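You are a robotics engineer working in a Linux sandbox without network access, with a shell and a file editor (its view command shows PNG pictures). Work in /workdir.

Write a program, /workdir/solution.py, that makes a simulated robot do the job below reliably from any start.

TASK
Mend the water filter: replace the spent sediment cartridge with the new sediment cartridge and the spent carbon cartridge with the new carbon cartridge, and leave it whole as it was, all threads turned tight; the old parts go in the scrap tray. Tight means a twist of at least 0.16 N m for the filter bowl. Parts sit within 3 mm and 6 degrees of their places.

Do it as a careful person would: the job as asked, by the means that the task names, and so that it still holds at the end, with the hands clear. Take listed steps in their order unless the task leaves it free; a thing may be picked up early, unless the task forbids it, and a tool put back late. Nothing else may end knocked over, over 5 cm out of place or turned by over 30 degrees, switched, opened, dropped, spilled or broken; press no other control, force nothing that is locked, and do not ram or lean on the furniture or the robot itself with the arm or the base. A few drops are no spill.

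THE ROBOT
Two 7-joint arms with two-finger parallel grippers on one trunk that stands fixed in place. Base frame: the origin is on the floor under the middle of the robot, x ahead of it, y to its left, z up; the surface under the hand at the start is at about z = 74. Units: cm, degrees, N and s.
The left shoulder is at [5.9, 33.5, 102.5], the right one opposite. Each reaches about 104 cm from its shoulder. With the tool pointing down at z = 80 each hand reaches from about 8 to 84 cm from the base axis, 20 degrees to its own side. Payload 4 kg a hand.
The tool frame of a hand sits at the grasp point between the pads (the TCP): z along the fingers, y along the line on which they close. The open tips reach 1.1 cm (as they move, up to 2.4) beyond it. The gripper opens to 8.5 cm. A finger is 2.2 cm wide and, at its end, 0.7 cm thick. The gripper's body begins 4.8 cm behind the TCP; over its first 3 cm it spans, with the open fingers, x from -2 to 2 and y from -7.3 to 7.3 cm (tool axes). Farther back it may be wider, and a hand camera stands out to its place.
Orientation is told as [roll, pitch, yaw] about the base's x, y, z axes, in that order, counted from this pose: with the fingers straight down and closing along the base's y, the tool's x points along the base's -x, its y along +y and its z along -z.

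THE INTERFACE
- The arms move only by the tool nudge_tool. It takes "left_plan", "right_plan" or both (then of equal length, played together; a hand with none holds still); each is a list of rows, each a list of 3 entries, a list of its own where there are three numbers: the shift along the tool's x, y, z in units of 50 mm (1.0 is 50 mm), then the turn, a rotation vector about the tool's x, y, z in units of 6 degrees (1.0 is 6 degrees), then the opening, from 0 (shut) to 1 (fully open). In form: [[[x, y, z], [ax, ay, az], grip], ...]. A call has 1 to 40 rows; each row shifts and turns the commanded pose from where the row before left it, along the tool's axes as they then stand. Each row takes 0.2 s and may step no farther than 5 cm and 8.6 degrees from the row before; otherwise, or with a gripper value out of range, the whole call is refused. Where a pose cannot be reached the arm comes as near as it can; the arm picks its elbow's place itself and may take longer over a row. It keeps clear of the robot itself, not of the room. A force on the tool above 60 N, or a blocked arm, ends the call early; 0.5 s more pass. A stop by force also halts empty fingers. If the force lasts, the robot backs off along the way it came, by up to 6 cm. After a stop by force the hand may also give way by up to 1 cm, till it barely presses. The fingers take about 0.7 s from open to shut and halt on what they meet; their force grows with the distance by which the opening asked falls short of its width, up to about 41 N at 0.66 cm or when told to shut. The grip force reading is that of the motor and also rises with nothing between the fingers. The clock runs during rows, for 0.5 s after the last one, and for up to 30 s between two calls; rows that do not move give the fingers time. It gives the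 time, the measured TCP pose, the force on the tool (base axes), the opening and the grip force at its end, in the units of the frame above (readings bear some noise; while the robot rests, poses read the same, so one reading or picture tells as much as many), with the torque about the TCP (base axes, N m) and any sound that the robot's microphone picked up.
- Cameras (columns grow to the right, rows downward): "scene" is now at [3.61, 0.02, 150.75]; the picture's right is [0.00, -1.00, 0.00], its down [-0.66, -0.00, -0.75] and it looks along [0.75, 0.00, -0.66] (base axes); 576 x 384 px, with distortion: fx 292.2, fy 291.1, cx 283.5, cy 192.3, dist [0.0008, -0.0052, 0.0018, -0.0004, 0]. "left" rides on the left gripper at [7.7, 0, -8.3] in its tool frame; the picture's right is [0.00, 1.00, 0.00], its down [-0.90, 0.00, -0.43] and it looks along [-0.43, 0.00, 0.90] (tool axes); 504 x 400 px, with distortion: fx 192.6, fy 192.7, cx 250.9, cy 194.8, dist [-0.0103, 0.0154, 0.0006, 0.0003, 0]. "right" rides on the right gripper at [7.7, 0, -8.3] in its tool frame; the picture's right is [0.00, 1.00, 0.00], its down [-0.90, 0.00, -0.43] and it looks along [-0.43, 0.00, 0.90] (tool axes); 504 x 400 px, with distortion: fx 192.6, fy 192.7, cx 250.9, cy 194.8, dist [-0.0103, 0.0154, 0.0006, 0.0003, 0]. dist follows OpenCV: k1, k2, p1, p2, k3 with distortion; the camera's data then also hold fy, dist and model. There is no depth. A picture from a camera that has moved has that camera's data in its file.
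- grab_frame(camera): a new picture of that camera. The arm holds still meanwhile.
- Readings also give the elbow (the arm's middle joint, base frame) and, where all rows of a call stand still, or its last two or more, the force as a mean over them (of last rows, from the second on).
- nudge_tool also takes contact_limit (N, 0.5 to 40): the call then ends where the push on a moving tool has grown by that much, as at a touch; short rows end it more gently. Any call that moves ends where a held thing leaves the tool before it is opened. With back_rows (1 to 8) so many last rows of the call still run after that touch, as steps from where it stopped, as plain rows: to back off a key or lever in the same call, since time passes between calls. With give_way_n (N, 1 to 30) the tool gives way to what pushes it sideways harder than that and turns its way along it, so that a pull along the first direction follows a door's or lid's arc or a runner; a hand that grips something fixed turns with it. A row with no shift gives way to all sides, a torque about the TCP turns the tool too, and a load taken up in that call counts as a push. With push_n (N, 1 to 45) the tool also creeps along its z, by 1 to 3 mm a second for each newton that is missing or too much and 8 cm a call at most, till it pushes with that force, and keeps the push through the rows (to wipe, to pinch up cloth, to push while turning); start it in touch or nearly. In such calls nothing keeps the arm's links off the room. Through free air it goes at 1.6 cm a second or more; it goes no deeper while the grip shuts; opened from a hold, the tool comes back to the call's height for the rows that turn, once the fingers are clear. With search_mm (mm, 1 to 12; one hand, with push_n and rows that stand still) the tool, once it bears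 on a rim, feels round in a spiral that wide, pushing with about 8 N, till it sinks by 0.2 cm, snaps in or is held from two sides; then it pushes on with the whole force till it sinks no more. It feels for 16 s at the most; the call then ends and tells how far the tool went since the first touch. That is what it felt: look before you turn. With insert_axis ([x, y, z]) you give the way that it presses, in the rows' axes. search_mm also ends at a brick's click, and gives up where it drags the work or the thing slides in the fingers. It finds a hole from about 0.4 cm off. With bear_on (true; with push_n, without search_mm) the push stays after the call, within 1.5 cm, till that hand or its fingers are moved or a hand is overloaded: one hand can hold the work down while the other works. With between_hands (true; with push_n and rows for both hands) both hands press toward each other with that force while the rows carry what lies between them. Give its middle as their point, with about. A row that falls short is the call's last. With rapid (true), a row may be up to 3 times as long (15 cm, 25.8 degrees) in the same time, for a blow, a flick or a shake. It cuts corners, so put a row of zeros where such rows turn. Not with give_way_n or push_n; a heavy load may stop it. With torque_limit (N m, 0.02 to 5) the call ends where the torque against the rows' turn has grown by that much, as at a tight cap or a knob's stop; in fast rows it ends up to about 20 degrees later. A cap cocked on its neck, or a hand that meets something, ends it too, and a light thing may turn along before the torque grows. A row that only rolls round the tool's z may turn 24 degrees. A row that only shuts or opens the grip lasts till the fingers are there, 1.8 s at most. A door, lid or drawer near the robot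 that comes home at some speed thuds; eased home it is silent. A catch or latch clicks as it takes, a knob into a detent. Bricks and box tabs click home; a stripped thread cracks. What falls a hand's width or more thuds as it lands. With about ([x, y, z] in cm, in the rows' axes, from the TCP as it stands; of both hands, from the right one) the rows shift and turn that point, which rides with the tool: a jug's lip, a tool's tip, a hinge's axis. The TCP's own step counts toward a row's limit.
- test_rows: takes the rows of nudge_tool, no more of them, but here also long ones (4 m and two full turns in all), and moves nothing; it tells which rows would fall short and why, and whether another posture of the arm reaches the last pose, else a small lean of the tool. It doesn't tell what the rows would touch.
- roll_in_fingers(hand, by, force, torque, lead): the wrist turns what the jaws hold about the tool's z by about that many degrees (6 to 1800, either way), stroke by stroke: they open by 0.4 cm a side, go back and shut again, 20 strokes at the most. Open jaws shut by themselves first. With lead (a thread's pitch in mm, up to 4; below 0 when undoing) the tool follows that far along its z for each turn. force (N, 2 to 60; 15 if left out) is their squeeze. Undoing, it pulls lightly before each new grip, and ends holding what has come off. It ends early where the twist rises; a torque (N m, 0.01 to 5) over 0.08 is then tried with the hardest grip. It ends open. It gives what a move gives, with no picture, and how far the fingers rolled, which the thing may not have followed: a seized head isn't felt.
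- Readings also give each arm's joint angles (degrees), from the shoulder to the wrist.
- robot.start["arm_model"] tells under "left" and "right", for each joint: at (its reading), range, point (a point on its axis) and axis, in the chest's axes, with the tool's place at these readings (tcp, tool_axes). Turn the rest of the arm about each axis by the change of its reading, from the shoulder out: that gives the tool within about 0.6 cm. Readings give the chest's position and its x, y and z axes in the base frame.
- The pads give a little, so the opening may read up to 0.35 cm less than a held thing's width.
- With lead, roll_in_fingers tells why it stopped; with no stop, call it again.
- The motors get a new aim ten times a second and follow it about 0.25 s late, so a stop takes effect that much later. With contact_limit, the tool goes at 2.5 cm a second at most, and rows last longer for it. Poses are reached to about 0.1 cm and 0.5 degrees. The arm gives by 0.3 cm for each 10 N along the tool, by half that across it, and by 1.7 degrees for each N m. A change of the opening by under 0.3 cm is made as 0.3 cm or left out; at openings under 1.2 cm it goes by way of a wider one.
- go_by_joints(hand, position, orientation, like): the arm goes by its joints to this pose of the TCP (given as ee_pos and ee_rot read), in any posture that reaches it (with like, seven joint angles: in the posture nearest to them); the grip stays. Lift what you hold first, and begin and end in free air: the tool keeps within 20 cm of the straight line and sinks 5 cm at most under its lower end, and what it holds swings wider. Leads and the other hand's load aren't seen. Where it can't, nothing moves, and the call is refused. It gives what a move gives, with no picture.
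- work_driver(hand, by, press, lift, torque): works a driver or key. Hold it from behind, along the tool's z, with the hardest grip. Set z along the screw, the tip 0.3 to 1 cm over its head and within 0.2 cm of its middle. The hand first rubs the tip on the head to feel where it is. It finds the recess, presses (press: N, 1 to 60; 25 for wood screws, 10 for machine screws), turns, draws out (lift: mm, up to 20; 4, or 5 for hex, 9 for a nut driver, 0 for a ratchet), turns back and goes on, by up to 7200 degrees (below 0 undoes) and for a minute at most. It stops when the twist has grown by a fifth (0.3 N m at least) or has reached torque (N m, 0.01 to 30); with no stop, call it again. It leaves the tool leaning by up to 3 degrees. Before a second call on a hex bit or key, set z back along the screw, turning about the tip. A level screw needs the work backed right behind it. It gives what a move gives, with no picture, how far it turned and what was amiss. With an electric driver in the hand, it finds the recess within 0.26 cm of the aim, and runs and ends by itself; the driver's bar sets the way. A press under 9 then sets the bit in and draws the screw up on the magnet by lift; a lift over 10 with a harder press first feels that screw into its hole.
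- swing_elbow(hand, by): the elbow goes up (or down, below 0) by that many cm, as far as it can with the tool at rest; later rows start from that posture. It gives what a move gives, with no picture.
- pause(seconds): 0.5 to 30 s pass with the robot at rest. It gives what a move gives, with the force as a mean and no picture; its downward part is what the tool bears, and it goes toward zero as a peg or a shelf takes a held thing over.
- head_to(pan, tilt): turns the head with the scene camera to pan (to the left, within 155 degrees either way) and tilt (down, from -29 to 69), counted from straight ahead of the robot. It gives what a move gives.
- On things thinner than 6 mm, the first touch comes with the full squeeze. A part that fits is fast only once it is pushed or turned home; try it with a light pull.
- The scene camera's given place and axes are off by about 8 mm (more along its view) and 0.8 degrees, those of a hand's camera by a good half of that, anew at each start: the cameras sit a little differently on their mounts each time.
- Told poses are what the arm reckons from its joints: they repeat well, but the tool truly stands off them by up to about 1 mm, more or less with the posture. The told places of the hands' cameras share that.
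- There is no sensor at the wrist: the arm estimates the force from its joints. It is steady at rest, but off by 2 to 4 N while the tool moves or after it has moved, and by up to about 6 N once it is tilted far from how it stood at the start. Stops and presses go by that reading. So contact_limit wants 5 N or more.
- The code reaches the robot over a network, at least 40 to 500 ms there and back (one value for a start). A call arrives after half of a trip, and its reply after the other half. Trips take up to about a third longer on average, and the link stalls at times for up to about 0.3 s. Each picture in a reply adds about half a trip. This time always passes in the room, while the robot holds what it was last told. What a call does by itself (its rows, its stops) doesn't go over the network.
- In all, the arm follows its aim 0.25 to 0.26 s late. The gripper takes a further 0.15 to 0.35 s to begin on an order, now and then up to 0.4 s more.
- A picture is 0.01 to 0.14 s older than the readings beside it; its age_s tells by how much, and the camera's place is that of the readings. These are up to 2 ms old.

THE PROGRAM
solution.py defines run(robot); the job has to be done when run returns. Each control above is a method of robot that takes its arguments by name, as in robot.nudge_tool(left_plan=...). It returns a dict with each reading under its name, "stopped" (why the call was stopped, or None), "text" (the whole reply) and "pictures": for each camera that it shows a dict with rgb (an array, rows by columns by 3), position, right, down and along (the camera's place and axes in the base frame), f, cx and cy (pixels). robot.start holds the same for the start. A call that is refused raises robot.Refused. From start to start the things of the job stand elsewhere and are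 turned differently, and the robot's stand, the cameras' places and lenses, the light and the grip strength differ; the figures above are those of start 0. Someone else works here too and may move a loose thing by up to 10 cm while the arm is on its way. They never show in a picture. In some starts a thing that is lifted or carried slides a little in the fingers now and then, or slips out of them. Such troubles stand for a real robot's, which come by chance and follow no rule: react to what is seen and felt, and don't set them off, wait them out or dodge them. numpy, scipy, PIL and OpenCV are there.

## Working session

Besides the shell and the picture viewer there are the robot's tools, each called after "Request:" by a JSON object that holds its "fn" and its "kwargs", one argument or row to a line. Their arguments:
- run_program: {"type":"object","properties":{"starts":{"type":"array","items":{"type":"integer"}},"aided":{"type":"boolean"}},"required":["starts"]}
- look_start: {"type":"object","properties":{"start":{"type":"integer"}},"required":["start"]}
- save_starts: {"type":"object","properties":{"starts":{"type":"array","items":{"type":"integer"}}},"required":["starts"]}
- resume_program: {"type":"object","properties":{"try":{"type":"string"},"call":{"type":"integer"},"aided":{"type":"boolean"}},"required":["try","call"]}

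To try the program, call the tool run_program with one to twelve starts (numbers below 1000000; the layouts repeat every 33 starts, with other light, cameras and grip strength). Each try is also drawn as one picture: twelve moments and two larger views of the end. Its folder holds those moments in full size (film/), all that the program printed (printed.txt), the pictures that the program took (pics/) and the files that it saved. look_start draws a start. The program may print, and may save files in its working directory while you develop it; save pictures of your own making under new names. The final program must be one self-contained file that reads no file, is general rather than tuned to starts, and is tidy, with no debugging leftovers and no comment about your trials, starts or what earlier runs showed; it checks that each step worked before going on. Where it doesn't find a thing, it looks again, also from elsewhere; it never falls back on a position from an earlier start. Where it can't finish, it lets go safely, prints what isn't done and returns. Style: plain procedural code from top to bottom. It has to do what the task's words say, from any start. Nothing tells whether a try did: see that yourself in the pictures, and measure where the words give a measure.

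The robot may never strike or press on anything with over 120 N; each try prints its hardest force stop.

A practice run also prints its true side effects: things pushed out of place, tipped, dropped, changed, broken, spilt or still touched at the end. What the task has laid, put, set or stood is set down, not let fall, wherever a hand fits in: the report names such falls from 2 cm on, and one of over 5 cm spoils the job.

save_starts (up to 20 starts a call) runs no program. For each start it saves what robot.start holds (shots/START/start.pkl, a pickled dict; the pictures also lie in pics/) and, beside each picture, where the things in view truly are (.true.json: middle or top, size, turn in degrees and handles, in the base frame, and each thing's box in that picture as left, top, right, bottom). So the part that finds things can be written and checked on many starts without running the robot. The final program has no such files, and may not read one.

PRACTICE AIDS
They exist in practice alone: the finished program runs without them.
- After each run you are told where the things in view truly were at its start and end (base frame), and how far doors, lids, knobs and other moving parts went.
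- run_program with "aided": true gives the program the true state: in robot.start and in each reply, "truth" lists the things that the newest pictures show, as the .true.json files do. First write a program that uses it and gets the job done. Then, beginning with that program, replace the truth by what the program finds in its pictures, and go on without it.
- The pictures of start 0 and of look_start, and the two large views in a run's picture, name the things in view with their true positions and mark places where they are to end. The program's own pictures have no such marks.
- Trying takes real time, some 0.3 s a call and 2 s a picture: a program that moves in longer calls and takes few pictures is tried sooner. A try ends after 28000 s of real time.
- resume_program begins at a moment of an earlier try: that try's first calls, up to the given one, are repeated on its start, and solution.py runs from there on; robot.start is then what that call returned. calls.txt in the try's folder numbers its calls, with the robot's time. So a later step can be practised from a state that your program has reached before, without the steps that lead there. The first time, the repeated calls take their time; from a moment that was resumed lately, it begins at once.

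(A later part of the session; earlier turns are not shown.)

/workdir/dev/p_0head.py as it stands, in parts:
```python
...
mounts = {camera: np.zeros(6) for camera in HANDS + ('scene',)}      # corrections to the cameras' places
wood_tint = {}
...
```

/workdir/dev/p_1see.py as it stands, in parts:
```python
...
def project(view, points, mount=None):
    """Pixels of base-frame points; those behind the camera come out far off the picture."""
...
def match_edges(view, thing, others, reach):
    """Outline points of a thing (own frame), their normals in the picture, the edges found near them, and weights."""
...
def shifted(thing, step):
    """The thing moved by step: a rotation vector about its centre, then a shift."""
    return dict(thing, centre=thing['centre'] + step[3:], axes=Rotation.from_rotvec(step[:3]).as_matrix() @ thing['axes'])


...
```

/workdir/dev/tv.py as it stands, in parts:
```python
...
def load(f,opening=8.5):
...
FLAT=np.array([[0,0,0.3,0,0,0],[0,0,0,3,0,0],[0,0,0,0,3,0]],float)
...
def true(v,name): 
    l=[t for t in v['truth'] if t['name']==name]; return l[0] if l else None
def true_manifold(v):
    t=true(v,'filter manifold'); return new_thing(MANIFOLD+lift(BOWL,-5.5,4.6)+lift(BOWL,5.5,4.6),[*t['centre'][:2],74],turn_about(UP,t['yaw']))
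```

```bash
cd /workdir/dev; cat p_0head.py; cat p_1see.py
```

```text
"""Replace both cartridges of a two-stage water filter.

For each socket: unscrew the bowl and stand it on the table, lay the spent cartridge in the scrap
tray, seat the new one, and screw the bowl on again until it is felt to be tight.
Things are found by colour and measured by fitting the outlines of simple solids to the pictures.
Units: cm, degrees, N. A thing's own z is its long axis, or points up.
"""
import cv2
import numpy as np
from scipy.spatial.transform import Rotation

TABLE = 74.0
SEAT = 78.4                    # height of a cartridge's foot in its socket
BOWL_HOME = 78.6               # height of a tight bowl's rim
PITCH = 0.3
FULL_OPENING = 8.5
UP = np.array([0.0, 0.0, 1.0])
DOWN = np.diag([-1.0, 1.0, -1.0])
HANDS = ('left', 'right')

# Solids: (shape, centre, half sizes, colour). Those without a colour count only as obstacles.
MANIFOLD = [('box', (0, 0, 0.5), (11.5, 4.8, 0), 'steel'),
            ('box', (0, 0, 2.45), (8.9, 2.9, 1.95), 'dark'),
            ('box', (0, 0, 2.6), (11.2, 0.9, 0.9), None),
            ('tube', (-5.5, 0, 5.3), (2.2, 2.2, 0.9), None),
            ('tube', (5.5, 0, 5.3), (2.2, 2.2, 0.9), None)]
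BOWL = [('tube', (0, 0, 0.9), (2.85, 2.85, 0.9), 'blue'),
        ('tube', (0, 0, 5.8), (2.15, 2.15, 3.95), None)]
TRAY = [('box', (0, 0, 1.75), (8.5, 7.0, 1.75), 'red')]
LEAFLET = [('box', (0, 0, 0), (21.0, 14.5, 0), 'paper')]

things = {}                    # name -> dict(centre, axes, solids, holder)
mounts = {camera: np.zeros(6) for camera in HANDS + ('scene',)}      # corrections to the cameras' places
wood_tint = {}
arms = {}
state = {}


# ---------------------------------------------------------------- geometry

def unit(v):
    return v / np.linalg.norm(v, axis=-1, keepdims=True)


def turn_about(axis, degrees):
    return Rotation.from_rotvec(np.asarray(axis, float) * np.radians(degrees)).as_matrix()


def level(heading):
    """The horizontal unit vector with this heading."""
    return np.array([np.cos(np.radians(heading)), np.sin(np.radians(heading)), 0.0])


def heading_of(v):
    return np.degrees(np.arctan2(v[1], v[0]))


def axes_around(z):
    """Any right-handed axes with this z."""
    x = unit(np.cross(UP if abs(z[2]) < 0.9 else [0, 1, 0], z))
    return np.column_stack([x, np.cross(z, x), z])


def ramp(x, low, high):
    return np.clip((x - low) / (high - low), 0, 1)


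def cartridge(colour):
    return [('tube', (0, 0, 0), (1.5, 1.5, 4.5), colour)]


def new_thing(solids, centre, axes):
    return dict(solids=solids, centre=np.array(centre, float), axes=np.array(axes, float), holder=None)


def distance_to_solid(thing, solid, points):
    shape, centre, half, _ = solid
    local = (points - thing['centre']) @ thing['axes'] - centre
    if shape == 'box':
        gap = np.abs(local) - half
    else:
        gap = np.stack([np.hypot(local[..., 0], local[..., 1]) - half[0], np.abs(local[..., 2]) - half[2]], -1)
    return np.linalg.norm(np.maximum(gap, 0), axis=-1) + np.minimum(gap.max(-1), 0)


def gripper_balls(opening):
    """Rows of x, y, z, radius in the tool frame that fill out the fingers, hand, camera and wrist."""
    tip, pad = tip_reach(opening), opening / 2
    balls = []
    for side in (-1, 1):
        balls += [(x, side * (pad + 0.35), tip - 0.3, 0.35) for x in (-0.8, 0, 0.8)]
        balls += [(x, side * (pad + r), tip - back, r) for x in (-0.6, 0.6) for back, r in ((1.1, 0.5), (2.0, 0.6), (3.0, 0.7))]
        balls += [(x, side * (pad + out), tip - back, r) for x in (-0.7, 0.7) for out, back, r in ((1.4, 4.3, 1.2), (2.2, 5.8, 1.3))]
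        balls += [(x, side * (pad / 2 + 1.2), -4.9, 1.0) for x in (-1.0, 1.0)]
        balls += [(0, side * (pad / 2 + 3.4), -7.0, 2.0), (0, side * 1.6, -7.2, 2.4)]
    balls += [(0, 0, z, 4.0) for z in (-10, -13)] + [(0, 0, z, 4.8) for z in (-17, -22, -27, -32)]
    balls += [(7.7, 0, -9.3, 2.4), (5.0, 0, -11.5, 2.0)] + [(5.8, y, -16.5, 2.6) for y in (-2.6, 0, 2.6)]
    return np.array(balls)


def tip_reach(opening):
    """How far the finger tips stand beyond the TCP."""
    return 2.4 - 1.3 * (max(opening - 0.8, 0) / 7.7) ** 2


# ---------------------------------------------------------------- pictures

def project(view, points, mount=None):
    """Pixels of base-frame points; those behind the camera come out far off the picture."""
    mount = mounts[view['camera']] if mount is None else mount
    seen = (points - view['eye']) @ (Rotation.from_rotvec(mount[:3]).as_matrix() @ view['axes']).T + mount[3:]
    x, y = np.moveaxis(np.clip(seen[..., :2] / np.maximum(seen[..., 2:], 1e-3), -3, 3), -1, 0)
    k1, k2, p1, p2, k3 = view['dist']
    r2 = np.minimum(x * x + y * y, 3.5)
    radial = 1 + r2 * (k1 + r2 * (k2 + r2 * k3))
    return np.stack([x * radial + 2 * p1 * x * y + p2 * (r2 + 2 * x * x),
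                     y * radial + p1 * (r2 + 2 * y * y) + 2 * p2 * x * y], -1) * view['focal'] + view['middle']


def sample(image, pixels, outside=0.0):
    """Interpolated values of an image at an array of pixels."""
    flat = pixels.reshape(-1, 2).astype(np.float32)
    grid = np.resize(flat, (len(flat) // 1024 + 1, 1024, 2))
    values = cv2.remap(image, grid, None, cv2.INTER_LINEAR, borderMode=cv2.BORDER_CONSTANT, borderValue=(outside,) * 3)
    return values.reshape(-1, *image.shape[2:])[:len(flat)].reshape(pixels.shape[:-1] + image.shape[2:])


def open_part(view, balls):
    """A mask of the pixels that these balls (base frame) leave free."""
    height, width = view['rgb'].shape[:2]
    pixels = np.stack(np.meshgrid(np.arange(2, width, 4), np.arange(2, height, 4)), -1)
    rays = unit(np.dstack([(pixels - view['middle']) / view['focal'], np.ones(pixels.shape[:2])])) @ view['axes']
    towards = balls[:, :3] - view['eye']
    span = np.linalg.norm(towards, axis=1)
    far = span > balls[:, 3] + 1
    covered = rays @ unit(towards[far]).T > np.sqrt(1 - ((balls[far, 3] + 0.3) / span[far]) ** 2)
    mask = cv2.resize((~covered.any(-1)).astype(np.float32), (width, height))
    return cv2.erode(mask, np.ones((5, 5), np.uint8), borderValue=0)


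def develop(picture, camera, balls):
    """A picture with its camera's data and a map of likeness for each colour, judged against the table's wood."""
    axes = Rotation.from_matrix(np.array([picture['right'], picture['down'], picture['along']], float)).as_matrix()
    rgb = cv2.GaussianBlur(picture['rgb'].astype(np.float32), (0, 0), 0.7)
    view = dict(camera=camera, rgb=rgb, axes=axes, eye=np.array(picture['position'], float),
                focal=np.array([picture['f'], picture.get('fy', picture['f'])]),
                middle=np.array([picture['cx'], picture['cy']]), dist=picture.get('dist', np.zeros(5)))
    view['free'] = open_part(view, balls)
    log = np.log(rgb + 4)
    red, cool, light = log[..., 0] - log[..., 1], log[..., 2] - log[..., 0], log[..., 1]
    table = project(view, np.stack(np.meshgrid(np.arange(46, 80, 0.7), np.arange(-45, 45, 0.7), TABLE), -1).reshape(-1, 3))
    table = table[sample(view['free'], table) > 0.9]
    if len(table) < 300:
        table = np.argwhere(view['free'] > 0.9)[::50, ::-1]
    tones = sample(np.dstack([red, cool, light]), table)
    if camera not in wood_tint:
        warm = tones[(tones[:, 1] < np.percentile(tones[:, 1], 70)) & (tones[:, 0] < np.median(tones[:, 0]) + 0.2)]
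        wood_tint[camera] = np.median(warm[:, :2], axis=0)
    wooden = np.abs(tones[:, :2] - wood_tint[camera]).sum(1) < 0.2
    red, cool = red - wood_tint[camera][0], cool - wood_tint[camera][1]
    light = light - np.median(tones[wooden if wooden.sum() > 50 else slice(None), 2])
    neutral = ramp(cool, 0.15, 0.3) * ramp(cool, 0.95, 0.75)
    view['cool'] = cool
    view['maps'] = dict(wood=ramp(np.abs(cool), 0.3, 0.17) * ramp(light, -0.7, -0.4),
                        steel=neutral * ramp(light, -0.55, -0.25), paper=neutral * ramp(light, -0.3, 0.0),
                        white=neutral * ramp(light, -0.35, 0.05), dark=neutral * ramp(light, 0.0, -0.3),
                        black=neutral * ramp(light, -0.2, -0.45), grey=neutral * ramp(light, 0.25, 0.0) * ramp(light, -1.3, -0.9),
                        brown=ramp(cool, 0.05, -0.1) * ramp(light, 0.0, -0.25) * ramp(red, 0.55, 0.4),
                        blue=ramp(cool, 0.7, 0.95), red=ramp(red, 0.35, 0.55))
    return view


def outline(solid, eye):
    """Points and tangents along a solid's silhouette, with the eye given in the thing's own frame."""
    shape, centre, half, _ = solid
    half, eye = np.array(half, float), eye - centre
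    points, tangents = [], []
    if shape == 'box':
        for along in range(3):
            a, b = (along + 1) % 3, (along + 2) % 3
            steps = np.linspace(-1, 1, min(int(half[along] * 2.4), 28) + 2)[1:-1] * max(half[along] - 0.3, 0)
            for sa, sb in ((1, 1), (1, -1), (-1, 1), (-1, -1)):
                if (sa * eye[a] > half[a]) != (sb * eye[b] > half[b]):
                    edge = np.zeros((len(steps), 3))
                    edge[:, along], edge[:, a], edge[:, b] = steps, sa * half[a], sb * half[b]
                    points += list(edge)
                    tangents += [np.eye(3)[along]] * len(steps)
    else:
        radius, length = half[0], half[2]
        facing = np.arctan2(eye[1], eye[0])
        spread = np.arccos(min(1, radius / (np.hypot(eye[0], eye[1]) + 1e-9)))
        for end in (-1, 1):
            for angle in np.linspace(-np.pi, np.pi, int(radius * 16), endpoint=False):
                if (abs(angle) < spread) != (end * eye[2] > length):
                    c, s = np.cos(facing + angle), np.sin(facing + angle)
                    points.append((radius * c, radius * s, end * length))
                    tangents.append((-s, c, 0))
            for z in np.linspace(-1, 1, int(length * 4) + 2)[1:-1] * length if spread > 0.5 else []:
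                points.append((radius * np.cos(facing + end * spread), radius * np.sin(facing + end * spread), z))
                tangents.append(UP)
    return np.array(points) + centre, np.array(tangents, float)


def in_sight(view, points, blockers):
    """Which points are in the picture with neither the robot nor one of the (thing, solid) pairs before them."""
    path = points[:, None] + unit(view['eye'] - points)[:, None] * np.arange(0.4, 14, 0.5)[:, None]
    clear = sample(view['free'], project(view, points)) > 0.9
    for thing, solid in blockers:
        clear &= distance_to_solid(thing, solid, path).min(1) > 0.1
    return clear


def match_edges(view, thing, others, reach):
    """Outline points of a thing (own frame), their normals in the picture, the edges found near them, and weights."""
    found = []
    offsets = np.arange(-reach - 3, reach + 3.01, 0.5)
    for solid in thing['solids']:
        if solid[3] is None:
            continue
        local, tangents = outline(solid, (view['eye'] - thing['centre']) @ thing['axes'])
        points = local @ thing['axes'].T + thing['centre']
        blockers = [(t, s) for t in [thing] + others for s in t['solids'] if not (t is thing and s is solid) and s[3] != 'red']
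        clear = in_sight(view, points, blockers)
        if not clear.any():
            continue
        local, tangents, points = local[clear], tangents[clear], points[clear]
        pixels = project(view, points)
        along = unit(project(view, points + 0.01 * tangents @ thing['axes'].T) - pixels + 1e-9)
        normals = along[:, ::-1] * [1, -1]
        inside = project(view, thing['axes'] @ solid[1] + thing['centre'])
        normals *= np.where(((pixels - inside) * normals).sum(1) < 0, -1, 1)[:, None]
        lines = pixels[:, None] + normals[:, None] * offsets[:, None]
        colours = sum(sample(view['rgb'], lines + k * along[:, None]) for k in (-1, 0, 1)) / 3
        like = sample(view['maps'][solid[3]], lines)
        slope = np.linalg.norm(colours[:, 2:] - colours[:, :-2], axis=-1)
        before, middle, after = slope[:, 4:-6], slope[:, 5:-5], slope[:, 6:-4]
        inner, outer = (like[:, :-12] + like[:, 2:-10]) / 2, (like[:, 12:] + like[:, 10:-2]) / 2
        merit = ramp(middle, 2, 14) * (0.1 + 0.9 * inner) * (1 - 0.6 * outer) * (middle >= before) * (middle > after)
        merit *= sample(view['free'], lines[:, 6:-6]) > 0.9
        best = (merit * np.exp(-0.5 * (offsets[6:-6] / reach) ** 2) * middle ** 0.3).argmax(1)
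        rows = np.arange(len(best))
        a, b, c = before[rows, best], middle[rows, best], after[rows, best]
        shift = offsets[6:-6][best] + np.clip(0.25 * (a - c) / np.minimum(a - 2 * b + c, -1e-6), -0.25, 0.25)
        found.append((local, normals, pixels + normals * shift[:, None], merit[rows, best]))
    return [np.concatenate(column) for column in zip(*found)] if found else None


def shifted(thing, step):
    """The thing moved by step: a rotation vector about its centre, then a shift."""
    return dict(thing, centre=thing['centre'] + step[3:], axes=Rotation.from_rotvec(step[:3]).as_matrix() @ thing['axes'])


def fit(views, thing, freedom, others=(), reaches=(10, 6, 4, 2.5, 2.5), calibrate=None):
    """Move a thing until its outline lies on the edges in the views.

    freedom has a row for each way in which it may move, of the size that is to be expected.
    With calibrate, that camera's mount is fitted too. Returns the thing, the share of its visible
    outline that lies on fitting edges, and the number of outline points in sight.
    """
    count = len(freedom)
    mount_size = np.repeat([0.006, 0.3], 3)
    x = np.r_[np.zeros(count), mounts[calibrate] / mount_size] if calibrate else np.zeros(count)
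    matches = []

    def errors(x):
        moved = shifted(thing, x[:count] @ freedom)
        return np.concatenate([((project(view, local @ moved['axes'].T + moved['centre'],
                                         x[count:] * mount_size if view['camera'] == calibrate else None) - edges) * normals).sum(1)
                               for view, (local, normals, edges, _) in matches])

    for reach in reaches:
        matches = [(view, match_edges(view, shifted(thing, x[:count] @ freedom), list(others), reach)) for view in views]
        matches = [m for m in matches if m[1]]
        if not matches:
            return thing, 0.0, 0
        merit = np.concatenate([m[1][3] for m in matches])
        slopes = np.column_stack([errors(x + 1e-4 * e) for e in np.eye(len(x))])
        slopes = (slopes - errors(x)[:, None]) / 1e-4
        for width in (0.8, 0.5, 0.3, 0.25):
            error = errors(x)
            weight = merit / (1 + (error / (width * reach)) ** 2) ** 2
            x = x - np.linalg.solve(slopes.T @ (slopes * weight[:, None]) + np.eye(len(x)), slopes.T @ (weight * error) + x)
        if calibrate:
            mounts[calibrate] = x[count:] * mount_size
    return shifted(thing, x[:count] @ freedom), np.mean((np.abs(errors(x)) < 1.3) & (merit > 0.15)), len(merit)
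```

```bash
cd /workdir/dev; cat tv.py t1.py kin.py exlib.py exlib2.py mont.py pr.sh
```

```text
exec(open('/workdir/dev/p_0head.py').read()); exec(open('/workdir/dev/p_1see.py').read())
import pickle,glob,time,re
np.set_printoptions(precision=2,suppress=True,linewidth=170)
def load(f,opening=8.5):
    d=pickle.load(open(f,'rb')); p=d['pic']; n=f.split('/')[-1]
    cam='scene' if p['rgb'].shape[1]==576 else d.get('cam') or ('left' if n[0]=='l' or n=='s1.pkl' else 'right')
    if cam=='scene': balls=np.array([[0,0,-100,1.]])
    else:
        A=np.array([p['right'],p['down'],p['along']]); C=np.array([[0,1,0],[-.9027,0,-.4303],[-.4303,0,.9027]])
        R=A.T@C; t=p['position']-R@[7.7,0,-8.3]; b=gripper_balls(opening); balls=np.c_[b[:,:3]@R.T+t,b[:,3]]
    v=develop(p,cam,balls); v['truth']=d['truth']; v['name']=f
    return v
def draw(v,ths,sc=2):
    im=cv2.resize((v['rgb']*(0.6+0.4*v['free'][...,None]))[...,::-1].astype(np.uint8),None,fx=sc,fy=sc,interpolation=cv2.INTER_CUBIC)
    for th in ths:
        m=match_edges(v,th,[o for o in ths if o is not th],2.5)
        if not m: continue
        px=project(v,m[0]@th['axes'].T+th['centre'])
        for a,e,w in zip(px,m[2],m[3]):
            ok=np.linalg.norm(a-e)<1.3 and w>0.15
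            cv2.circle(im,tuple(np.round((a+.5)*sc-.5).astype(int)),1,(0,255,0) if ok else (0,0,255),-1)
    return im
FLAT=np.array([[0,0,0.3,0,0,0],[0,0,0,3,0,0],[0,0,0,0,3,0]],float)
def lift(solids,dx,dz): return [(s,tuple(np.array(c)+[dx,0,dz]),h,k) for s,c,h,k in solids]
def true(v,name): 
    l=[t for t in v['truth'] if t['name']==name]; return l[0] if l else None
def true_manifold(v):
    t=true(v,'filter manifold'); return new_thing(MANIFOLD+lift(BOWL,-5.5,4.6)+lift(BOWL,5.5,4.6),[*t['centre'][:2],74],turn_about(UP,t['yaw']))
exec(open('tv.py').read())
ims=[]
for d in sorted(glob.glob('../runs/012*')):
    wood_tint.clear()
    for c in mounts: mounts[c]=np.zeros(6)
    for h,s in (('left','s1'),('right','s2')):
        load(f'{d}/{s}.pkl'); t=time.time()
        vs=[load(f'{d}/{h[0]}{i}.pkl') for i in range(3)]; t1=time.time()
        T=true_manifold(vs[0])
        th,q,n=fit(vs,shifted(T,np.array([0,0,.03,.5,.5,0])),FLAT,calibrate=h,reaches=(12,8,6,4,2.5,2.5))
        print(d[-8:],h,th['centre']-T['centre'],round(heading_of(th['axes'][:,0])-heading_of(T['axes'][:,0]),2),round(q,2),n,np.degrees(mounts[h][:3]),mounts[h][3:],round(t1-t,2),round(time.time()-t1,2))
        if d.endswith(('t5','28')) and h=='left': ims+= [draw(v,[th],2)[:600,100:900] for v in vs[:2]]
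cv2.imwrite('../m1.png',np.vstack([np.hstack(ims[:2]),np.hstack(ims[2:])]))
def turn_about(axis, deg):
    return Rot.from_rotvec(np.asarray(axis, float) * np.radians(deg)).as_matrix()

def load_arm(start, hand):
    m = start['arm_model'][hand]
    axes = np.array(start['chest axes'], float).T
    origin = np.array(start['chest position'], float)
    ax = np.array(m['axis']) @ axes.T
    ax /= np.linalg.norm(ax, axis=1)[:, None]
    skew = np.array([[[0, -a[2], a[1]], [a[2], 0, -a[0]], [-a[1], a[0], 0]] for a in ax])
    return dict(at=np.array(m['at']), low=np.array(m['range'])[:, 0], high=np.array(m['range'])[:, 1], axis=ax, skew=skew, skew2=skew @ skew,
                point=np.array(m['point']) @ axes.T + origin, tcp=axes @ np.array(m['tcp']) + origin,
                tool=Rot.from_matrix(axes @ np.array(m['tool_axes']).T).as_matrix())

def forward(arm, q):
    a = np.radians(q - arm['at'])
    steps = np.eye(3) + np.sin(a)[:, None, None] * arm['skew'] + (1 - np.cos(a))[:, None, None] * arm['skew2']
    R, t = np.eye(3), np.zeros(3)
    points, axes = np.zeros((7, 3)), np.zeros((7, 3))
    for i in range(7):
        points[i], axes[i] = R @ arm['point'][i] + t, R @ arm['axis'][i]
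        R = R @ steps[i]
        t = points[i] - R @ arm['point'][i]
    return R @ arm['tcp'] + t, R @ arm['tool'], points, axes

def inverse(arm, p, R, q, margin=6.0, rounds=40):
    q = np.array(q, float)
    low, high = arm['low'] + margin, arm['high'] - margin
    for k in range(rounds):
        p1, R1, points, axes = forward(arm, q)
        err = np.r_[(p - p1) / 30, Rot.from_matrix(R @ R1.T).as_rotvec()]
        J = np.vstack([np.cross(axes, p1 - points).T / 30, axes.T])
        size = np.linalg.norm(err)
        if size < 2e-3 and k > rounds // 2: return q
        inv = J.T @ np.linalg.inv(J @ J.T + (1e-4 + 0.02 * size) * np.eye(6))
        rise = np.cross(axes, points[3] - points)[:, 2] / 40 * (np.arange(7) < 3)
        mid = (q - (low + high) / 2) / ((high - low) / 2)
        wish = (0.5 * rise - 0.25 * mid ** 7) * (k <= rounds // 2)
        dq = inv @ err + wish - inv @ (J @ wish)
        q = np.clip(q + np.degrees(dq) * min(1, 0.5 / (np.abs(dq).max() + 1e-9)), low, high)
    return None

def tool_axes(lean, heading, spin):
    """Tool leaning by `lean` so that its fingers point towards `heading`; spin as the yaw of an upright tool."""
    side = [np.sin(np.radians(heading)), -np.cos(np.radians(heading)), 0]
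    return turn_about(side, lean) @ turn_about([0, 0, 1], spin) @ DOWN
import numpy as np, cv2, pickle, time
from scipy.spatial.transform import Rotation as Rot
DOWN = np.diag([-1.0, 1.0, -1.0])
S = {}
def init(robot):
    S['r'] = robot; S['last'] = robot.start; S['n'] = 0
    S['grip'] = {h: min(1.0, robot.start[h + '_grip_width'] / 8.5) for h in ('left', 'right')}
def call(name, **kw):
    r = getattr(S['r'], name)(**kw)
    if 'left_ee_pos' in r: S['last'] = r
    return r
def pose(h):
    r = S['last']
    return np.array(r[h + '_ee_pos'], float), Rot.from_euler('xyz', r[h + '_ee_rot'], degrees=True).as_matrix() @ DOWN
def ori(yaw=0, pitch=0, roll=0):
    return Rot.from_euler('xyz', [roll, pitch, yaw], degrees=True).as_matrix() @ DOWN
def rows(p0, R0, p1, R1, g, step=4.0, turn=8.0):
    rv = Rot.from_matrix(R0.T @ R1).as_rotvec()
    n = int(max(1, np.ceil(np.linalg.norm(p1 - p0) / step), np.ceil(np.degrees(np.linalg.norm(rv)) / turn)))
    out = []
    for i in range(n):
        Ri = R0 @ Rot.from_rotvec(rv * i / n).as_matrix()
        out.append([(Ri.T @ (p1 - p0) / n / 5).tolist(), (np.degrees(rv) / n / 6).tolist(), float(g)])
    return out
def brief(h, r, tag=''):
    print(tag, h, 't', r['time_s'], 'pos', r[h + '_ee_pos'], 'rot', r[h + '_ee_rot'], 'F', r[h + '_force'], 'T', r[h + '_ft_torque'], 'w', r[h + '_grip_width'], 'ff', r[h + '_finger_force'], 'J', r[h + '_joint angles'], 'stop', r['stopped'])
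def extra(r):
    return ' | '.join(l for l in r['text'].split('\n') if not l.startswith(('left_', 'right_', 'chest', 'head', 'time_s')))
def move(h, p, R=None, g=None, step=4.0, turn=8.0, tag='move', **kw):
    p0, R0 = pose(h)
    if R is None: R = R0
    if g is not None: S['grip'][h] = g
    rs = rows(p0, R0, np.array(p, float), R, S['grip'][h], step, turn)
    while rs:
        r = call('nudge_tool', **{h + '_plan': rs[:40]}, **kw); rs = rs[40:]
        if r['stopped']: break
    brief(h, r, tag); x = extra(r)
    if x: print('    ', x)
    return r
def grip(h, g):
    S['grip'][h] = g
    r = call('nudge_tool', **{h + '_plan': [[[0, 0, 0], [0, 0, 0], g]]}); brief(h, r, 'grip'); x = extra(r)
    if x: print('    ', x)
    return r
def snap(cam, name):
    r = call('grab_frame', camera=cam)
    p = r['pictures'][cam]
    cv2.imwrite(name + '.png', p['rgb'][..., ::-1])
    pickle.dump({'pic': p, 'truth': r.get('truth'), 'text': r['text']}, open(name + '.pkl', 'wb'))
    return r
def thing(r, name):
    return [t for t in r['truth'] if t['name'] == name]
def tr(r, *names):
    for t in r['truth']:
        if any(n in t['name'] for n in names): print('   T', t['name'], t.get('centre'), t['yaw'], t.get('tilt'))
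def short(h, r, tag):
    print(tag, 't', r['time_s'], r[h + '_ee_pos'], r[h + '_ee_rot'], 'F', r[h + '_force'], 'T', r[h + '_ft_torque'], 'w', r[h + '_grip_width'], 'J7', r[h + '_joint angles'][6], r['stopped'] or '')
def twist(h, deg, lead=0.3, step=8.0, tag='tw', **kw):
    n = int(np.ceil(abs(deg) / step))
    r = call('nudge_tool', **{h + '_plan': [[[0, 0, lead * deg / 360 / n / 5], [0, 0, deg / n / 6], S['grip'][h]]] * n}, **kw)
    short(h, r, tag + ' %d' % deg); return r
def rest(h, tag):
    r = call('nudge_tool', **{h + '_plan': [[[0, 0, 0], [0, 0, 0], S['grip'][h]]] * 5}); short(h, r, tag); return r
def screw(h, deg, **kw):
    n = int(round(abs(deg) / 8)); sg = np.sign(deg); rs = []
    for i in range(n):
        rs.append([[0, 0, sg * (0.004 if i % 3 == 1 else 0)], [0, 0, sg * 8 / 6], S['grip'][h]])
    r = call('nudge_tool', **{h + '_plan': rs}, **kw); short(h, r, 'screw %d' % deg); return r
def st(r): print('   ', [(t['name'][7:10], t['centre'], t['yaw'], t['tilt']) for t in r['truth'] if t['name'].startswith('filter') and t['centre'][1] > 3])
K = {}
def see(cam, name):
    r = snap(cam, name)
    for t in r['truth']: K[t['name'] + (str(t['centre'][1] > 4) if t['name'] == 'filter bowl' else '')] = t
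    return r
def say(*names):
    print('    T', [(n[:14], K[n]['centre'], K[n]['yaw'], K[n]['tilt']) for n in names])
def mv(h, p, R=None, g=None, settle=0, tag='mv', **kw):
    p = np.array(p, float)
    for k in range(settle + 1):
        p0, R0 = pose(h)
        if R is None: R = R0
        if k and np.linalg.norm(p - p0) < 0.07: break
        if g is not None: S['grip'][h] = g
        r = call('nudge_tool', **{h + '_plan': rows(p0, R0, p, R, S['grip'][h], kw.pop('step', 4.0))}, **kw)
    short(h, r, tag); x = [l for l in r['text'].split('\n') if 'sound' in l or 'reach' in l]
    if x: print(x)
    return r
def gj(h, p, R):
    arm = load_arm(S['r'].start, h)
    q0 = np.array(S['last'][h + '_joint angles'])
    qs = [inverse(arm, np.array(p, float), R, np.r_[q0[:4], a, b, c]) for a, b in ((0, 50), (0, -40), (90, 40), (-90, 40)) for c in (-120, 0, 120)]
    q = min([x for x in qs if x is not None], key=lambda x: np.abs(x - q0).max() + 0.3 * np.abs(x[[2, 4]]).sum())
    r = call('go_by_joints', hand=h, position=[float(x) for x in p], orientation=Rot.from_matrix(R @ DOWN).as_euler('xyz', degrees=True).tolist(), like=q.tolist())
    short(h, r, 'gj'); print('     want', q.round(0), 'got', r[h + '_joint angles'], extra(r)[:100])
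def gr(h, g):
    S['grip'][h] = g
    r = call('nudge_tool', **{h + '_plan': [[[0, 0, 0], [0, 0, 0], g]]}); short(h, r, 'grip')
import sys,cv2,numpy as np
# usage: mont.py out cols scale files...
out,cols,sc=sys.argv[1],int(sys.argv[2]),float(sys.argv[3])
ims=[]
for f in sys.argv[4:]:
    im=cv2.imread(f); im=cv2.resize(im,(int(504*sc),int(400*sc)),interpolation=cv2.INTER_CUBIC if sc>1 else cv2.INTER_AREA)
    cv2.putText(im,f.split('/')[-1][:-4],(4,16),0,0.55,(0,255,255),1); ims.append(im)
while len(ims)%cols: ims.append(np.zeros_like(ims[0]))
cv2.imwrite(out,np.vstack([np.hstack(ims[i:i+cols]) for i in range(0,len(ims),cols)]))
grep -v "^ *\(left\|right\) joints allow a turn about the tool's z of: \[[-0-9., ]*\]$" /workdir/runs/$1*/printed.txt | cut -c1-${2:-200}
```

```bash
cd /workdir; ls runs runs/012_start5; nproc; python3 dev/mont.py m1.png 3 1.0 runs/012_start5/s0.png runs/012_start5/l0.png runs/012_start5/l1.png runs/012_start5/l3.png runs/012_start5/n00.png runs/012_start5/n01.png; cat dev/e9.py
```

```text
runs:
003_start0
004_start0
005_start0
006_start0
007_start0
008_start4
009_start4
010_start4
011_start4
012_start10
012_start15
012_start16
012_start18
012_start28
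012_start29
012_start31
012_start5

runs/012_start5:
calls.txt
film
film.png
l0.pkl
l0.png
l1.pkl
l1.png
l2.pkl
l2.png
l3.pkl
l3.png
n00.pkl
n00.png
n01.pkl
n01.png
n10.pkl
n10.png
n11.pkl
n11.png
pics
printed.txt
r0.pkl
r0.png
r1.pkl
r1.png
r2.pkl
r2.png
s0.pkl
s0.png
s1.pkl
s1.png
s2.pkl
s2.png
solution.py
2
def both(pl, Rl, pr, Rr):
    a = rows(*pose('left'), np.array(pl, float), Rl, 1); b = rows(*pose('right'), np.array(pr, float), Rr, 1)
    n = max(len(a), len(b)); z = [[0, 0, 0], [0, 0, 0], 1]
    call('nudge_tool', left_plan=a + [z] * (n - len(a)), right_plan=b + [z] * (n - len(b)))
def run(robot):
    init(robot); t0 = time.time()
    both([36, 44, 100], ori(20), [36, -46, 100], ori(-20))
    call('head_to', pan=0, tilt=53)
    see('scene', 's0'); see('left', 's1'); see('right', 's2')
    m = np.array(K['filter manifold']['centre'][:2])
    for h, sy in (('left', 33), ('right', -33)):
        d = m - [6, sy]; L = np.linalg.norm(d); az = np.degrees(np.arctan2(d[1], d[0])); d /= L
        p = np.array([6, sy]) + d * min(L, 64)
        for i, k in enumerate((30, 110, 190)):
            R = ori(az + (k if h == 'left' else -k))
            mv(h, [*p, 93], R); see(h, '%s%d' % (h[0], i))
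        if h == 'left':
            t = np.array(K['scrap']['top'][:2]) if 'scrap' in K else np.array([65, 30]); d = t - [6, sy]; L = np.linalg.norm(d)
            mv(h, [*(np.array([6, sy]) + d / L * min(L, 66)), 94]); see(h, 'l3'); mv(h, [36, 44, 100])
    for j, n in enumerate(('new sediment cartridge', 'new carbon cartridge')):
        c = np.array(K[n]['centre'][:2]); d = c - [6, -33]; L = np.linalg.norm(d); az = np.degrees(np.arctan2(d[1], d[0]))
        p = np.array([6, -33]) + d / L * min(L - 3, 66)
        for i, k in enumerate((-50, 50) if j else (50, -50)):
            mv('right', [*p, 92], ori(az + 180 + k)); see('right', 'n%d%d' % (j, i))
    print('real', time.time() - t0, t0)
    for i in range(40): print(' ' * 90)
```

View /workdir/m1.png

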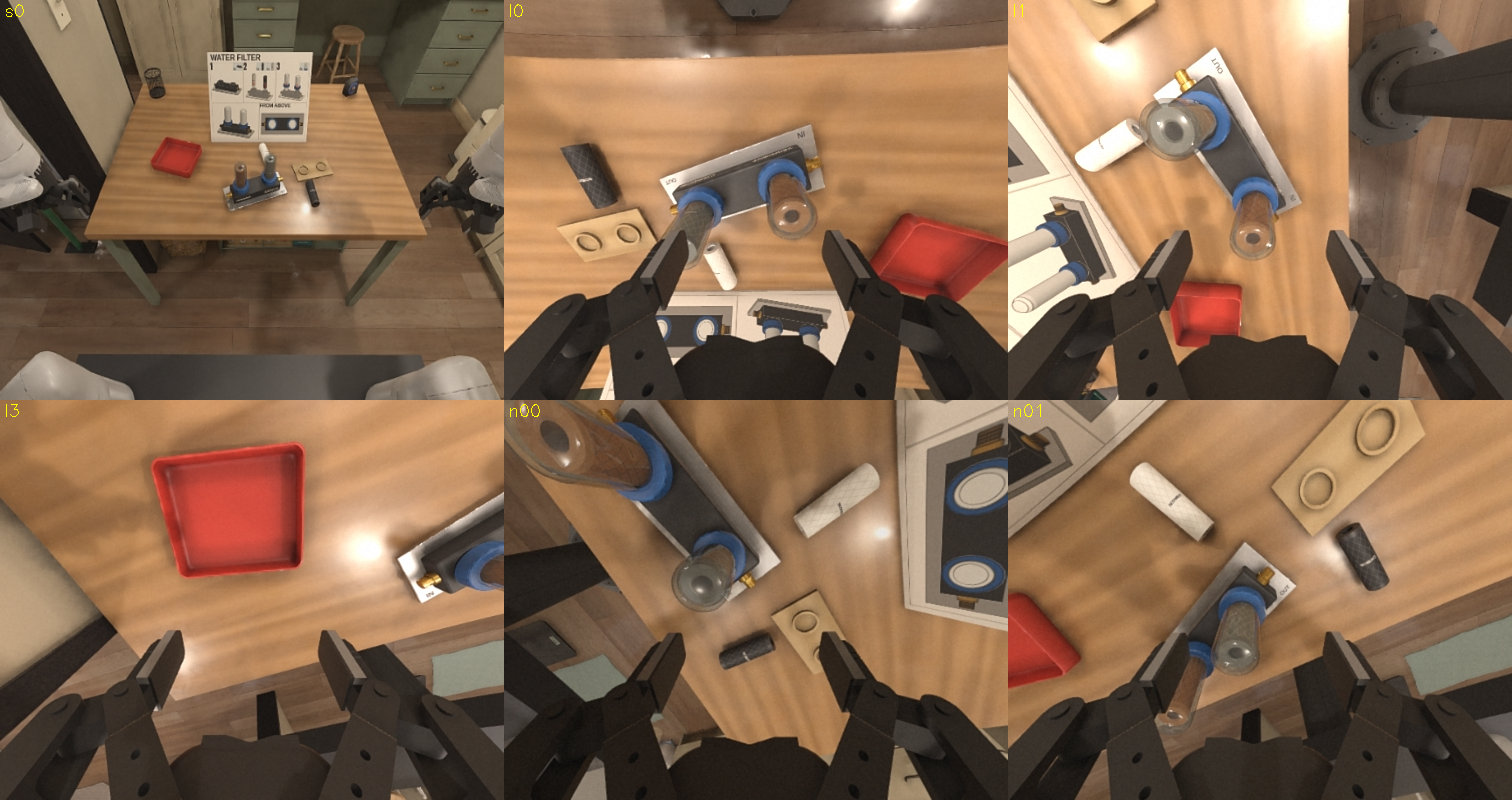

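```bash
cd /workdir/dev; cat > t2.py <<'E'
exec(open('tv.py').read())
from scipy.optimize import least_squares
data=[]
for d in sorted(glob.glob('../runs/012*')):
    wood_tint.clear()
    for h,s in (('left','s1'),('right','s2')):
        load(f'{d}/{s}.pkl')
        vs=[load(f'{d}/{h[0]}{i}.pkl') for i in range(3)]
        data.append(dict(h=h,vs=vs,T=true_manifold(vs[0]),x=np.zeros(9)))
print(true(data[0]['vs'][0],'filter manifold'))
print(true(data[0]['vs'][0],'filter bowl'))
# dims: plate hx,hy,top ; body hx,hy,top,bottom ; collar r,z0,z1 ; socket
D=np.array([11.5,4.8,0.5, 8.9,2.9,4.4,0.5, 2.85,4.6,6.4, 5.5])
def solids(D):
    return [('box',(0,0,D[2]),(D[0],D[1],0),'steel'),('box',(0,0,(D[5]+D[6])/2),(D[3],D[4],(D[5]-D[6])/2),'dark'),('box', (0, 0, 2.6), (11.2, 0.9, 0.9), None)]+\
      [s for k in (-1,1) for s in (('tube',(k*D[10],0,(D[8]+D[9])/2),(D[7],D[7],(D[9]-D[8])/2),'blue'),('tube',(k*D[10],0,10.4),(2.15,2.15,3.95),None))]
def one(e,S):
    # returns matches per solid in normalised coords
    out=[]
    th=shifted(dict(e['T'],solids=S),e['x'][:3]@FLAT); mounts[e['h']]=e['x'][3:]
    for v in e['vs']:
        for i,s in enumerate(S):
            if s[3] is None: continue
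            t2=dict(th,solids=[s if j==i else (q[0],q[1],q[2],None) for j,q in enumerate(S)])
            m=match_edges(v,t2,[],REACH)
            if m: out.append((v,i,(m[0]-s[1])/np.maximum(s[2],1e-9),m[1],m[2],m[3]))
    return out
for REACH in (8,6,4,3,3,2.5,2.5):
    S=solids(D); M=[one(e,S) for e in data]
    def res(e,m,x,D):
        S=solids(D); th=shifted(e['T'],x[:3]@FLAT)
        return np.concatenate([((project(v,(nl*S[i][2]+S[i][1])@th['axes'].T+th['centre'],x[3:])-ed)*n).sum(1) for v,i,nl,n,ed,w in m])
    for it in range(3):
        N=len(data)*9+len(D); H=np.zeros((N,N)); g=np.zeros(N); al=[]
        for k,(e,m) in enumerate(zip(data,M)):
            z=np.r_[e['x'],D]; r=res(e,m,z[:9],z[9:]); J=np.column_stack([(res(e,m,(z+1e-5*u)[:9],(z+1e-5*u)[9:])-r)/1e-5 for u in np.eye(len(z))])
            w=np.concatenate([q[5] for q in m])/(1+(r/(0.3*REACH))**2)**2; idx=np.r_[k*9+np.arange(9),len(data)*9+np.arange(len(D))]
            H[np.ix_(idx,idx)]+=J.T@(J*w[:,None]); g[idx]+=J.T@(w*r); al.append(np.abs(r)<1)
            pr=1/np.array([.03,.03,.03,.006,.006,.006,.3,.3,.3])**2*np.array([1,1,1,1,1,1,1,1,1]); pr[1:3]=1/(.06/3)**2
            H[idx[:9],idx[:9]]+=pr; g[idx[:9]]+=pr*e['x']
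        s=np.linalg.solve(H+1e-3*np.eye(N),g)
        for k,e in enumerate(data): e['x']=e['x']-s[k*9:k*9+9]
        D=D-s[-len(D):]
    print(REACH,D,np.mean(np.concatenate(al)))
X=np.array([e['x'] for e in data]); X[:,3:6]=np.degrees(X[:,3:6]); X[:,1:3]*=3; X[:,0]*=17
print(X); print(X.mean(0),X.std(0))
E
python3 t2.py
```

```text
{'name': 'filter manifold', 'centre': [58.0, -12.7, 77.1], 'size': [23.0, 9.6, 6.2], 'yaw': -121.0, 'tilt': 0, 'foot_top_z': [74.0, 80.2]}
{'name': 'filter bowl', 'centre': [60.9, -8.0, 83.5], 'size': [5.7, 5.7, 9.8], 'yaw': -121.0, 'tilt': 0, 'foot_top_z': [78.6, 88.3]}
8 [11.46  4.77  0.84  9.09  2.88  3.91  1.09  2.85  4.66  6.2   5.5 ] 0.8671706263498921
6 [11.46  4.77  0.85  9.1   2.9   3.85  1.06  2.87  4.64  6.18  5.5 ] 0.9063089781612295
4 [11.46  4.77  0.86  9.1   2.9   3.84  0.95  2.87  4.65  6.17  5.5 ] 0.9133656696308272
3 [11.45  4.77  0.87  9.11  2.91  3.83  0.91  2.87  4.66  6.15  5.49] 0.9198437289505591
3 [11.45  4.77  0.87  9.11  2.91  3.83  0.92  2.86  4.65  6.17  5.49] 0.9191724137931034
2.5 [11.45  4.77  0.87  9.11  2.91  3.81  0.93  2.87  4.66  6.15  5.49] 0.9214497440043115
2.5 [11.45  4.77  0.87  9.11  2.92  3.81  0.94  2.86  4.66  6.17  5.49] 0.9226953286482017
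[[-0.08  0.14  0.01 -0.24 -0.26 -0.36 -0.22 -0.25 -0.28]
 [ 0.12 -0.03 -0.04  0.07  0.06 -0.03  0.12  0.16 -0.81]
 [ 0.15 -0.04  0.06  0.07  0.37  0.07  0.18 -0.04 -0.34]
 [-0.09  0.05 -0.03  0.12  0.33  0.14  0.15 -0.27 -0.35]
 [ 0.08 -0.01 -0.04  0.04 -0.28 -0.13 -0.31 -0.13  1.  ]
 [ 0.2   0.03 -0.07  0.15 -0.14  0.33 -0.26 -0.   -0.32]
 [ 0.04 -0.04 -0.05 -0.08 -0.23  0.13  0.32  0.37 -0.24]
 [-0.52 -0.01 -0.12 -0.   -0.38  0.1  -0.07 -0.29  0.56]
 [-0.6   0.02  0.05  0.09  0.02  0.28  0.14  0.11 -0.07]
 [-0.17 -0.05 -0.   -0.46 -0.15 -0.01  0.13  0.49  0.84]
 [ 0.55 -0.07  0.04  0.23  0.08 -0.18 -0.27 -0.19 -0.03]
 [ 0.11  0.06  0.04  0.39  0.   -0.05  0.1  -0.46 -0.4 ]
 [ 0.2   0.02  0.01  0.15  0.1  -0.07 -0.01 -0.26 -0.29]
 [ 0.25  0.07  0.07 -0.03  0.27 -0.01  0.07 -0.19 -0.02]
 [-0.01 -0.03 -0.03 -0.08  0.08  0.11  0.01  0.05  0.1 ]
 [ 0.15 -0.02 -0.18 -0.46 -0.22  0.02 -0.19  0.05  0.26]]
[ 0.02  0.01 -0.02 -0.   -0.02  0.02 -0.01 -0.05 -0.03] [0.27 0.05 0.07 0.22 0.22 0.16 0.19 0.25 0.47]
```

```bash
cd /workdir/dev; python3 - <<'E'
import pickle,numpy as np,json,glob
np.set_printoptions(precision=2,suppress=True,linewidth=170)
s=pickle.load(open('../shots/0/start.pkl','rb'))
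print(s.keys())
for h in ('left','right'):
    m=s['arm_model'][h]
    for k in m: print(h,k,np.array(m[k]).tolist())
print(s['text'][:1500])
for i in range(33):
    s=pickle.load(open(f'../shots/{i}/start.pkl','rb'))
    t=json.load(open(glob.glob(f'../shots/{i}/pics/*scene.true.json')[0]))
    t=t if isinstance(t,list) else t['things']
    b=[x['centre'] for x in t if x['name']=='filter bowl']
    print(i,[(round(np.hypot(c[0]-5.9,c[1]-33.5)),round(np.hypot(c[0]-5.9,c[1]+33.5))) for c in b],s['left_ee_pos'],s['right_ee_pos'],s['chest position'],[ (x['name'][:12],x.get('centre',x.get('top')),x['yaw']) for x in t if 'leaf' in x['name']], [x['name'] for x in t if not any(k in x['name'] for k in ('filter','cartridge','leaf','scrap','board'))])
E
grep -h "^ *[0-9]" ../runs/008_start4/calls.txt | head -20
```

```text
dict_keys(['stopped', 'text', 'time_s', 'left_ee_pos', 'left_ee_rot', 'left_force', 'left_ft_torque', 'left_grip_width', 'left_finger_force', 'left_joint angles', 'left_elbow', 'right_ee_pos', 'right_ee_rot', 'right_force', 'right_ft_torque', 'right_grip_width', 'right_finger_force', 'right_joint angles', 'right_elbow', 'chest position', 'chest axes', 'head pan, tilt', 'pictures', 'arm_model'])
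left at [-11.86, 20.84, -29.19, 93.26, 10.78, 68.7, 160.23]
left range [[-175.0, 175.0], [-126.0, 126.0], [-175.0, 175.0], [2.0, 145.0], [-175.0, 175.0], [-117.0, 117.0], [-175.0, 175.0]]
left point [[6.0, 33.0, -12.84], [5.89, 33.53, 0.0], [13.08, 35.69, 19.66], [20.24, 36.62, 39.43], [38.36, 29.49, 31.97], [47.65, 26.15, 28.13], [47.64, 26.15, 11.38]]
left axis [[0.0, 0.0, -1.0], [-0.2055, 0.9787, 0.0], [0.3482, 0.0731, 0.9346], [0.2667, 0.948, -0.1735], [0.8774, -0.3133, -0.3632], [0.3366, 0.9416, 0.0008], [0.0002, 0.0008, -1.0]]
left slides [False, False, False, False, False, False, False]
left tcp [47.65, 26.16, -2.82]
left tool_axes [[-1.0, -0.0017, -0.0002], [-0.0017, 1.0, 0.0008], [0.0002, 0.0008, -1.0]]
right at [-13.41, 31.86, -50.86, 81.71, 24.75, 78.03, 141.7]
right range [[-175.0, 175.0], [-126.0, 126.0], [-175.0, 175.0], [2.0, 145.0], [-175.0, 175.0], [-117.0, 117.0], [-175.0, 175.0]]
right point [[6.0, -33.0, -12.84], [5.88, -33.52, 0.0], [16.53, -36.72, 17.87], [27.02, -38.8, 36.0], [42.71, -25.69, 31.94], [50.83, -19.25, 29.74], [50.83, -19.24, 13.0]]
right axis [[0.0, 0.0, 1.0], [0.2319, 0.9727, 0.0], [-0.5134, 0.1224, -0.8494], [-0.4944, 0.7668, 0.4094], [-0.7681, -0.6059, 0.2072], [-0.6194, 0.7851, -0.0002], [-0.0002, 0.0001, 1.0]]
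right slides [False, False, False, False, False, False, False]
right tcp [50.83, -19.24, -1.21]
right tool_axes [[-1.0, 0.0004, -0.0002], [0.0004, 1.0, -0.0001], [0.0002, -0.0001, -1.0]]
time_s: 0.0
left_ee_pos: [47.65, 26.16, 99.64]
left_ee_rot: [0.0, 0.0, 0.1]
left_force: [0.0, 0.0, 0.0]
left_ft_torque: [0.0, -0.02, 0.01]
left_grip_width: 8.53
left_finger_force: 0.1
left_joint angles: [-11.9, 20.8, -29.2, 93.3, 10.8, 68.7, 160.2]
left_elbow: [20.19, 36.6, 141.91]
right_ee_pos: [50.83, -19.25, 101.28]
right_ee_rot: [0.0, 0.0, 0.0]
right_force: [-0.2, -0.5, -0.2]
right_ft_torque: [0.06, -0.02, 0.0]
right_grip_width: 8.53
right_finger_force: 0.1
right_joint angles: [-13.4, 31.9, -50.9, 81.7, 24.8, 78.0, 141.7]
right_elbow: [27.0, -38.81, 138.51]
chest position: [0.02, 0.01, 102.48]
chest axes: [[1.0, 0.0, 0.0], [0.0, 1.0, 0.0], [0.0, 0.0, 1.0]]
head pan, tilt: [0.1, 41.2]
0 [(60, 72), (66, 67)] [47.65, 26.16, 99.64] [50.83, -19.25, 101.28] [0.02, 0.01, 102.48] [] []
1 [(63, 68), (66, 60)] [51.74, 16.48, 100.42] [50.74, -19.43, 102.57] [-0.0, -0.01, 102.48] [('water filter', [88.8, -11.3, 87.3], -76.0)] []
2 [(63, 71), (67, 64)] [49.5, 22.36, 105.6] [48.74, -23.95, 107.14] [-0.0, -0.0, 102.48] [] []
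3 [(64, 65), (68, 58)] [51.04, 18.67, 102.97] [49.64, -22.12, 103.57] [-0.0, -0.02, 102.48] [] []
4 [(53, 64), (60, 58)] [43.08, 16.17, 109.98] [49.05, -23.37, 107.13] [-0.01, 0.01, 102.48] [] []
5 [(64, 67), (72, 65)] [43.35, 15.33, 104.98] [40.12, -22.5, 109.29] [0.0, 0.0, 102.49] [] []
6 [(63, 64), (69, 59)] [44.71, 10.66, 107.45] [48.44, -24.63, 107.53] [-0.02, 0.0, 102.48] [] []
7 [(54, 71), (56, 61)] [41.58, 19.69, 108.51] [43.63, -14.57, 109.76] [-0.01, 0.01, 102.48] [] []
8 [(67, 68), (76, 68)] [44.1, 13.01, 108.45] [47.79, -25.97, 106.03] [-0.01, 0.01, 102.49] [] []
9 [(59, 71), (59, 61)] [47.35, 26.76, 108.64] [51.83, -16.49, 100.92] [0.0, -0.0, 102.47] [('water filter', [88.1, -2.2, 87.3], -99.0)] []
10 [(69, 61), (71, 52)] [45.27, 8.37, 102.9] [48.53, -36.87, 105.77] [0.0, 0.01, 102.46] [] []
11 [(57, 68), (62, 60)] [47.9, 25.57, 101.99] [52.05, -25.47, 100.16] [0.0, 0.02, 102.49] [] []
12 [(61, 67), (71, 67)] [50.4, 20.13, 100.63] [49.86, -21.67, 104.96] [-0.02, -0.01, 102.48] [('water filter', [88.4, 5.3, 87.3], -92.0)] []
13 [(56, 58), (66, 59)] [44.82, 10.17, 105.83] [48.19, -25.21, 103.68] [0.02, -0.0, 102.49] [] []
14 [(59, 62), (70, 63)] [50.52, 19.91, 100.73] [47.91, -25.66, 101.84] [-0.01, -0.0, 102.48] [] []
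15 [(50, 65), (58, 61)] [49.63, 22.09, 100.81] [43.85, -13.84, 109.44] [0.01, -0.0, 102.48] [('water filter', [82.4, 0.6, 87.3], -94.0)] []
16 [(58, 71), (69, 77)] [42.01, 18.68, 109.98] [44.79, -10.53, 103.59] [-0.01, 0.02, 102.47] [] []
17 [(66, 75), (68, 66)] [51.76, 16.61, 104.28] [50.75, -19.4, 103.42] [-0.0, -0.01, 102.48] [] []
18 [(73, 69), (73, 60)] [53.95, 6.31, 107.27] [44.45, -31.32, 105.14] [0.01, 0.01, 102.48] [] []
19 [(57, 66), (56, 56)] [48.01, 25.45, 106.78] [51.31, -17.94, 103.71] [-0.0, 0.0, 102.48] [('water filter', [82.3, -6.9, 87.3], -98.0)] []
20 [(54, 67), (59, 60)] [50.04, 21.25, 104.16] [43.07, -15.94, 107.07] [-0.02, 0.01, 102.48] [] []
21 [(62, 70), (64, 62)] [43.75, 14.2, 108.54] [41.19, -20.53, 109.79] [-0.0, -0.0, 102.46] [] []
22 [(60, 64), (70, 65)] [44.15, 12.92, 108.18] [49.68, -22.22, 106.24] [-0.01, 0.03, 102.47] [] []
23 [(60, 78), (70, 80)] [47.74, 25.94, 107.36] [43.37, -15.25, 107.04] [-0.01, -0.0, 102.48] [] []
24 [(60, 54), (61, 44)] [45.67, 5.24, 100.93] [42.33, -34.16, 110.49] [-0.0, 0.01, 102.5] [] []
25 [(69, 67), (75, 62)] [45.01, 9.52, 105.31] [45.71, -29.42, 101.94] [-0.01, -0.0, 102.48] [] []
26 [(66, 63), (70, 56)] [45.36, 7.9, 108.34] [55.67, -40.36, 102.9] [0.0, 0.01, 102.49] [('water filter', [83.6, -12.9, 87.3], -91.0)] []
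27 [(61, 56), (68, 51)] [53.93, 6.84, 107.38] [48.45, -37.68, 105.98] [-0.0, -0.0, 102.47] [('water filter', [81.8, -8.5, 87.3], -89.0)] []
28 [(59, 58), (68, 55)] [43.3, 15.57, 110.26] [43.95, -31.92, 109.34] [-0.01, -0.02, 102.48] [] []
29 [(49, 57), (58, 54)] [43.92, 13.66, 105.73] [49.39, -22.83, 102.61] [0.01, -0.01, 102.49] [('water filter', [81.7, -5.3, 87.3], -83.0)] []
30 [(58, 68), (57, 57)] [47.15, 27.1, 104.4] [50.07, -21.31, 104.52] [0.0, 0.0, 102.47] [] []
31 [(56, 67), (61, 60)] [41.76, 19.2, 108.42] [50.7, -19.71, 101.27] [-0.01, -0.01, 102.49] [('water filter', [88.5, -7.3, 87.3], -88.0)] []
32 [(66, 70), (75, 70)] [53.13, 23.14, 100.57] [29.16, -58.95, 108.07] [0.01, 0.01, 102.49] [] []
1 1.8 s nudge_tool
2 6.1 s nudge_tool
3 6.2 s grab_frame
4 8.8 s nudge_tool
5 8.9 s grab_frame
6 11.7 s nudge_tool
7 11.8 s grab_frame
8 13.2 s nudge_tool
9 13.9 s nudge_tool
10 14.7 s nudge_tool
11 16.4 s nudge_tool
12 18.0 s nudge_tool
13 19.8 s nudge_tool
14 27.8 s nudge_tool
15 29.0 s nudge_tool
16 34.1 s nudge_tool
17 35.8 s nudge_tool
18 43.8 s nudge_tool
19 45.1 s nudge_tool
20 50.2 s nudge_tool
```

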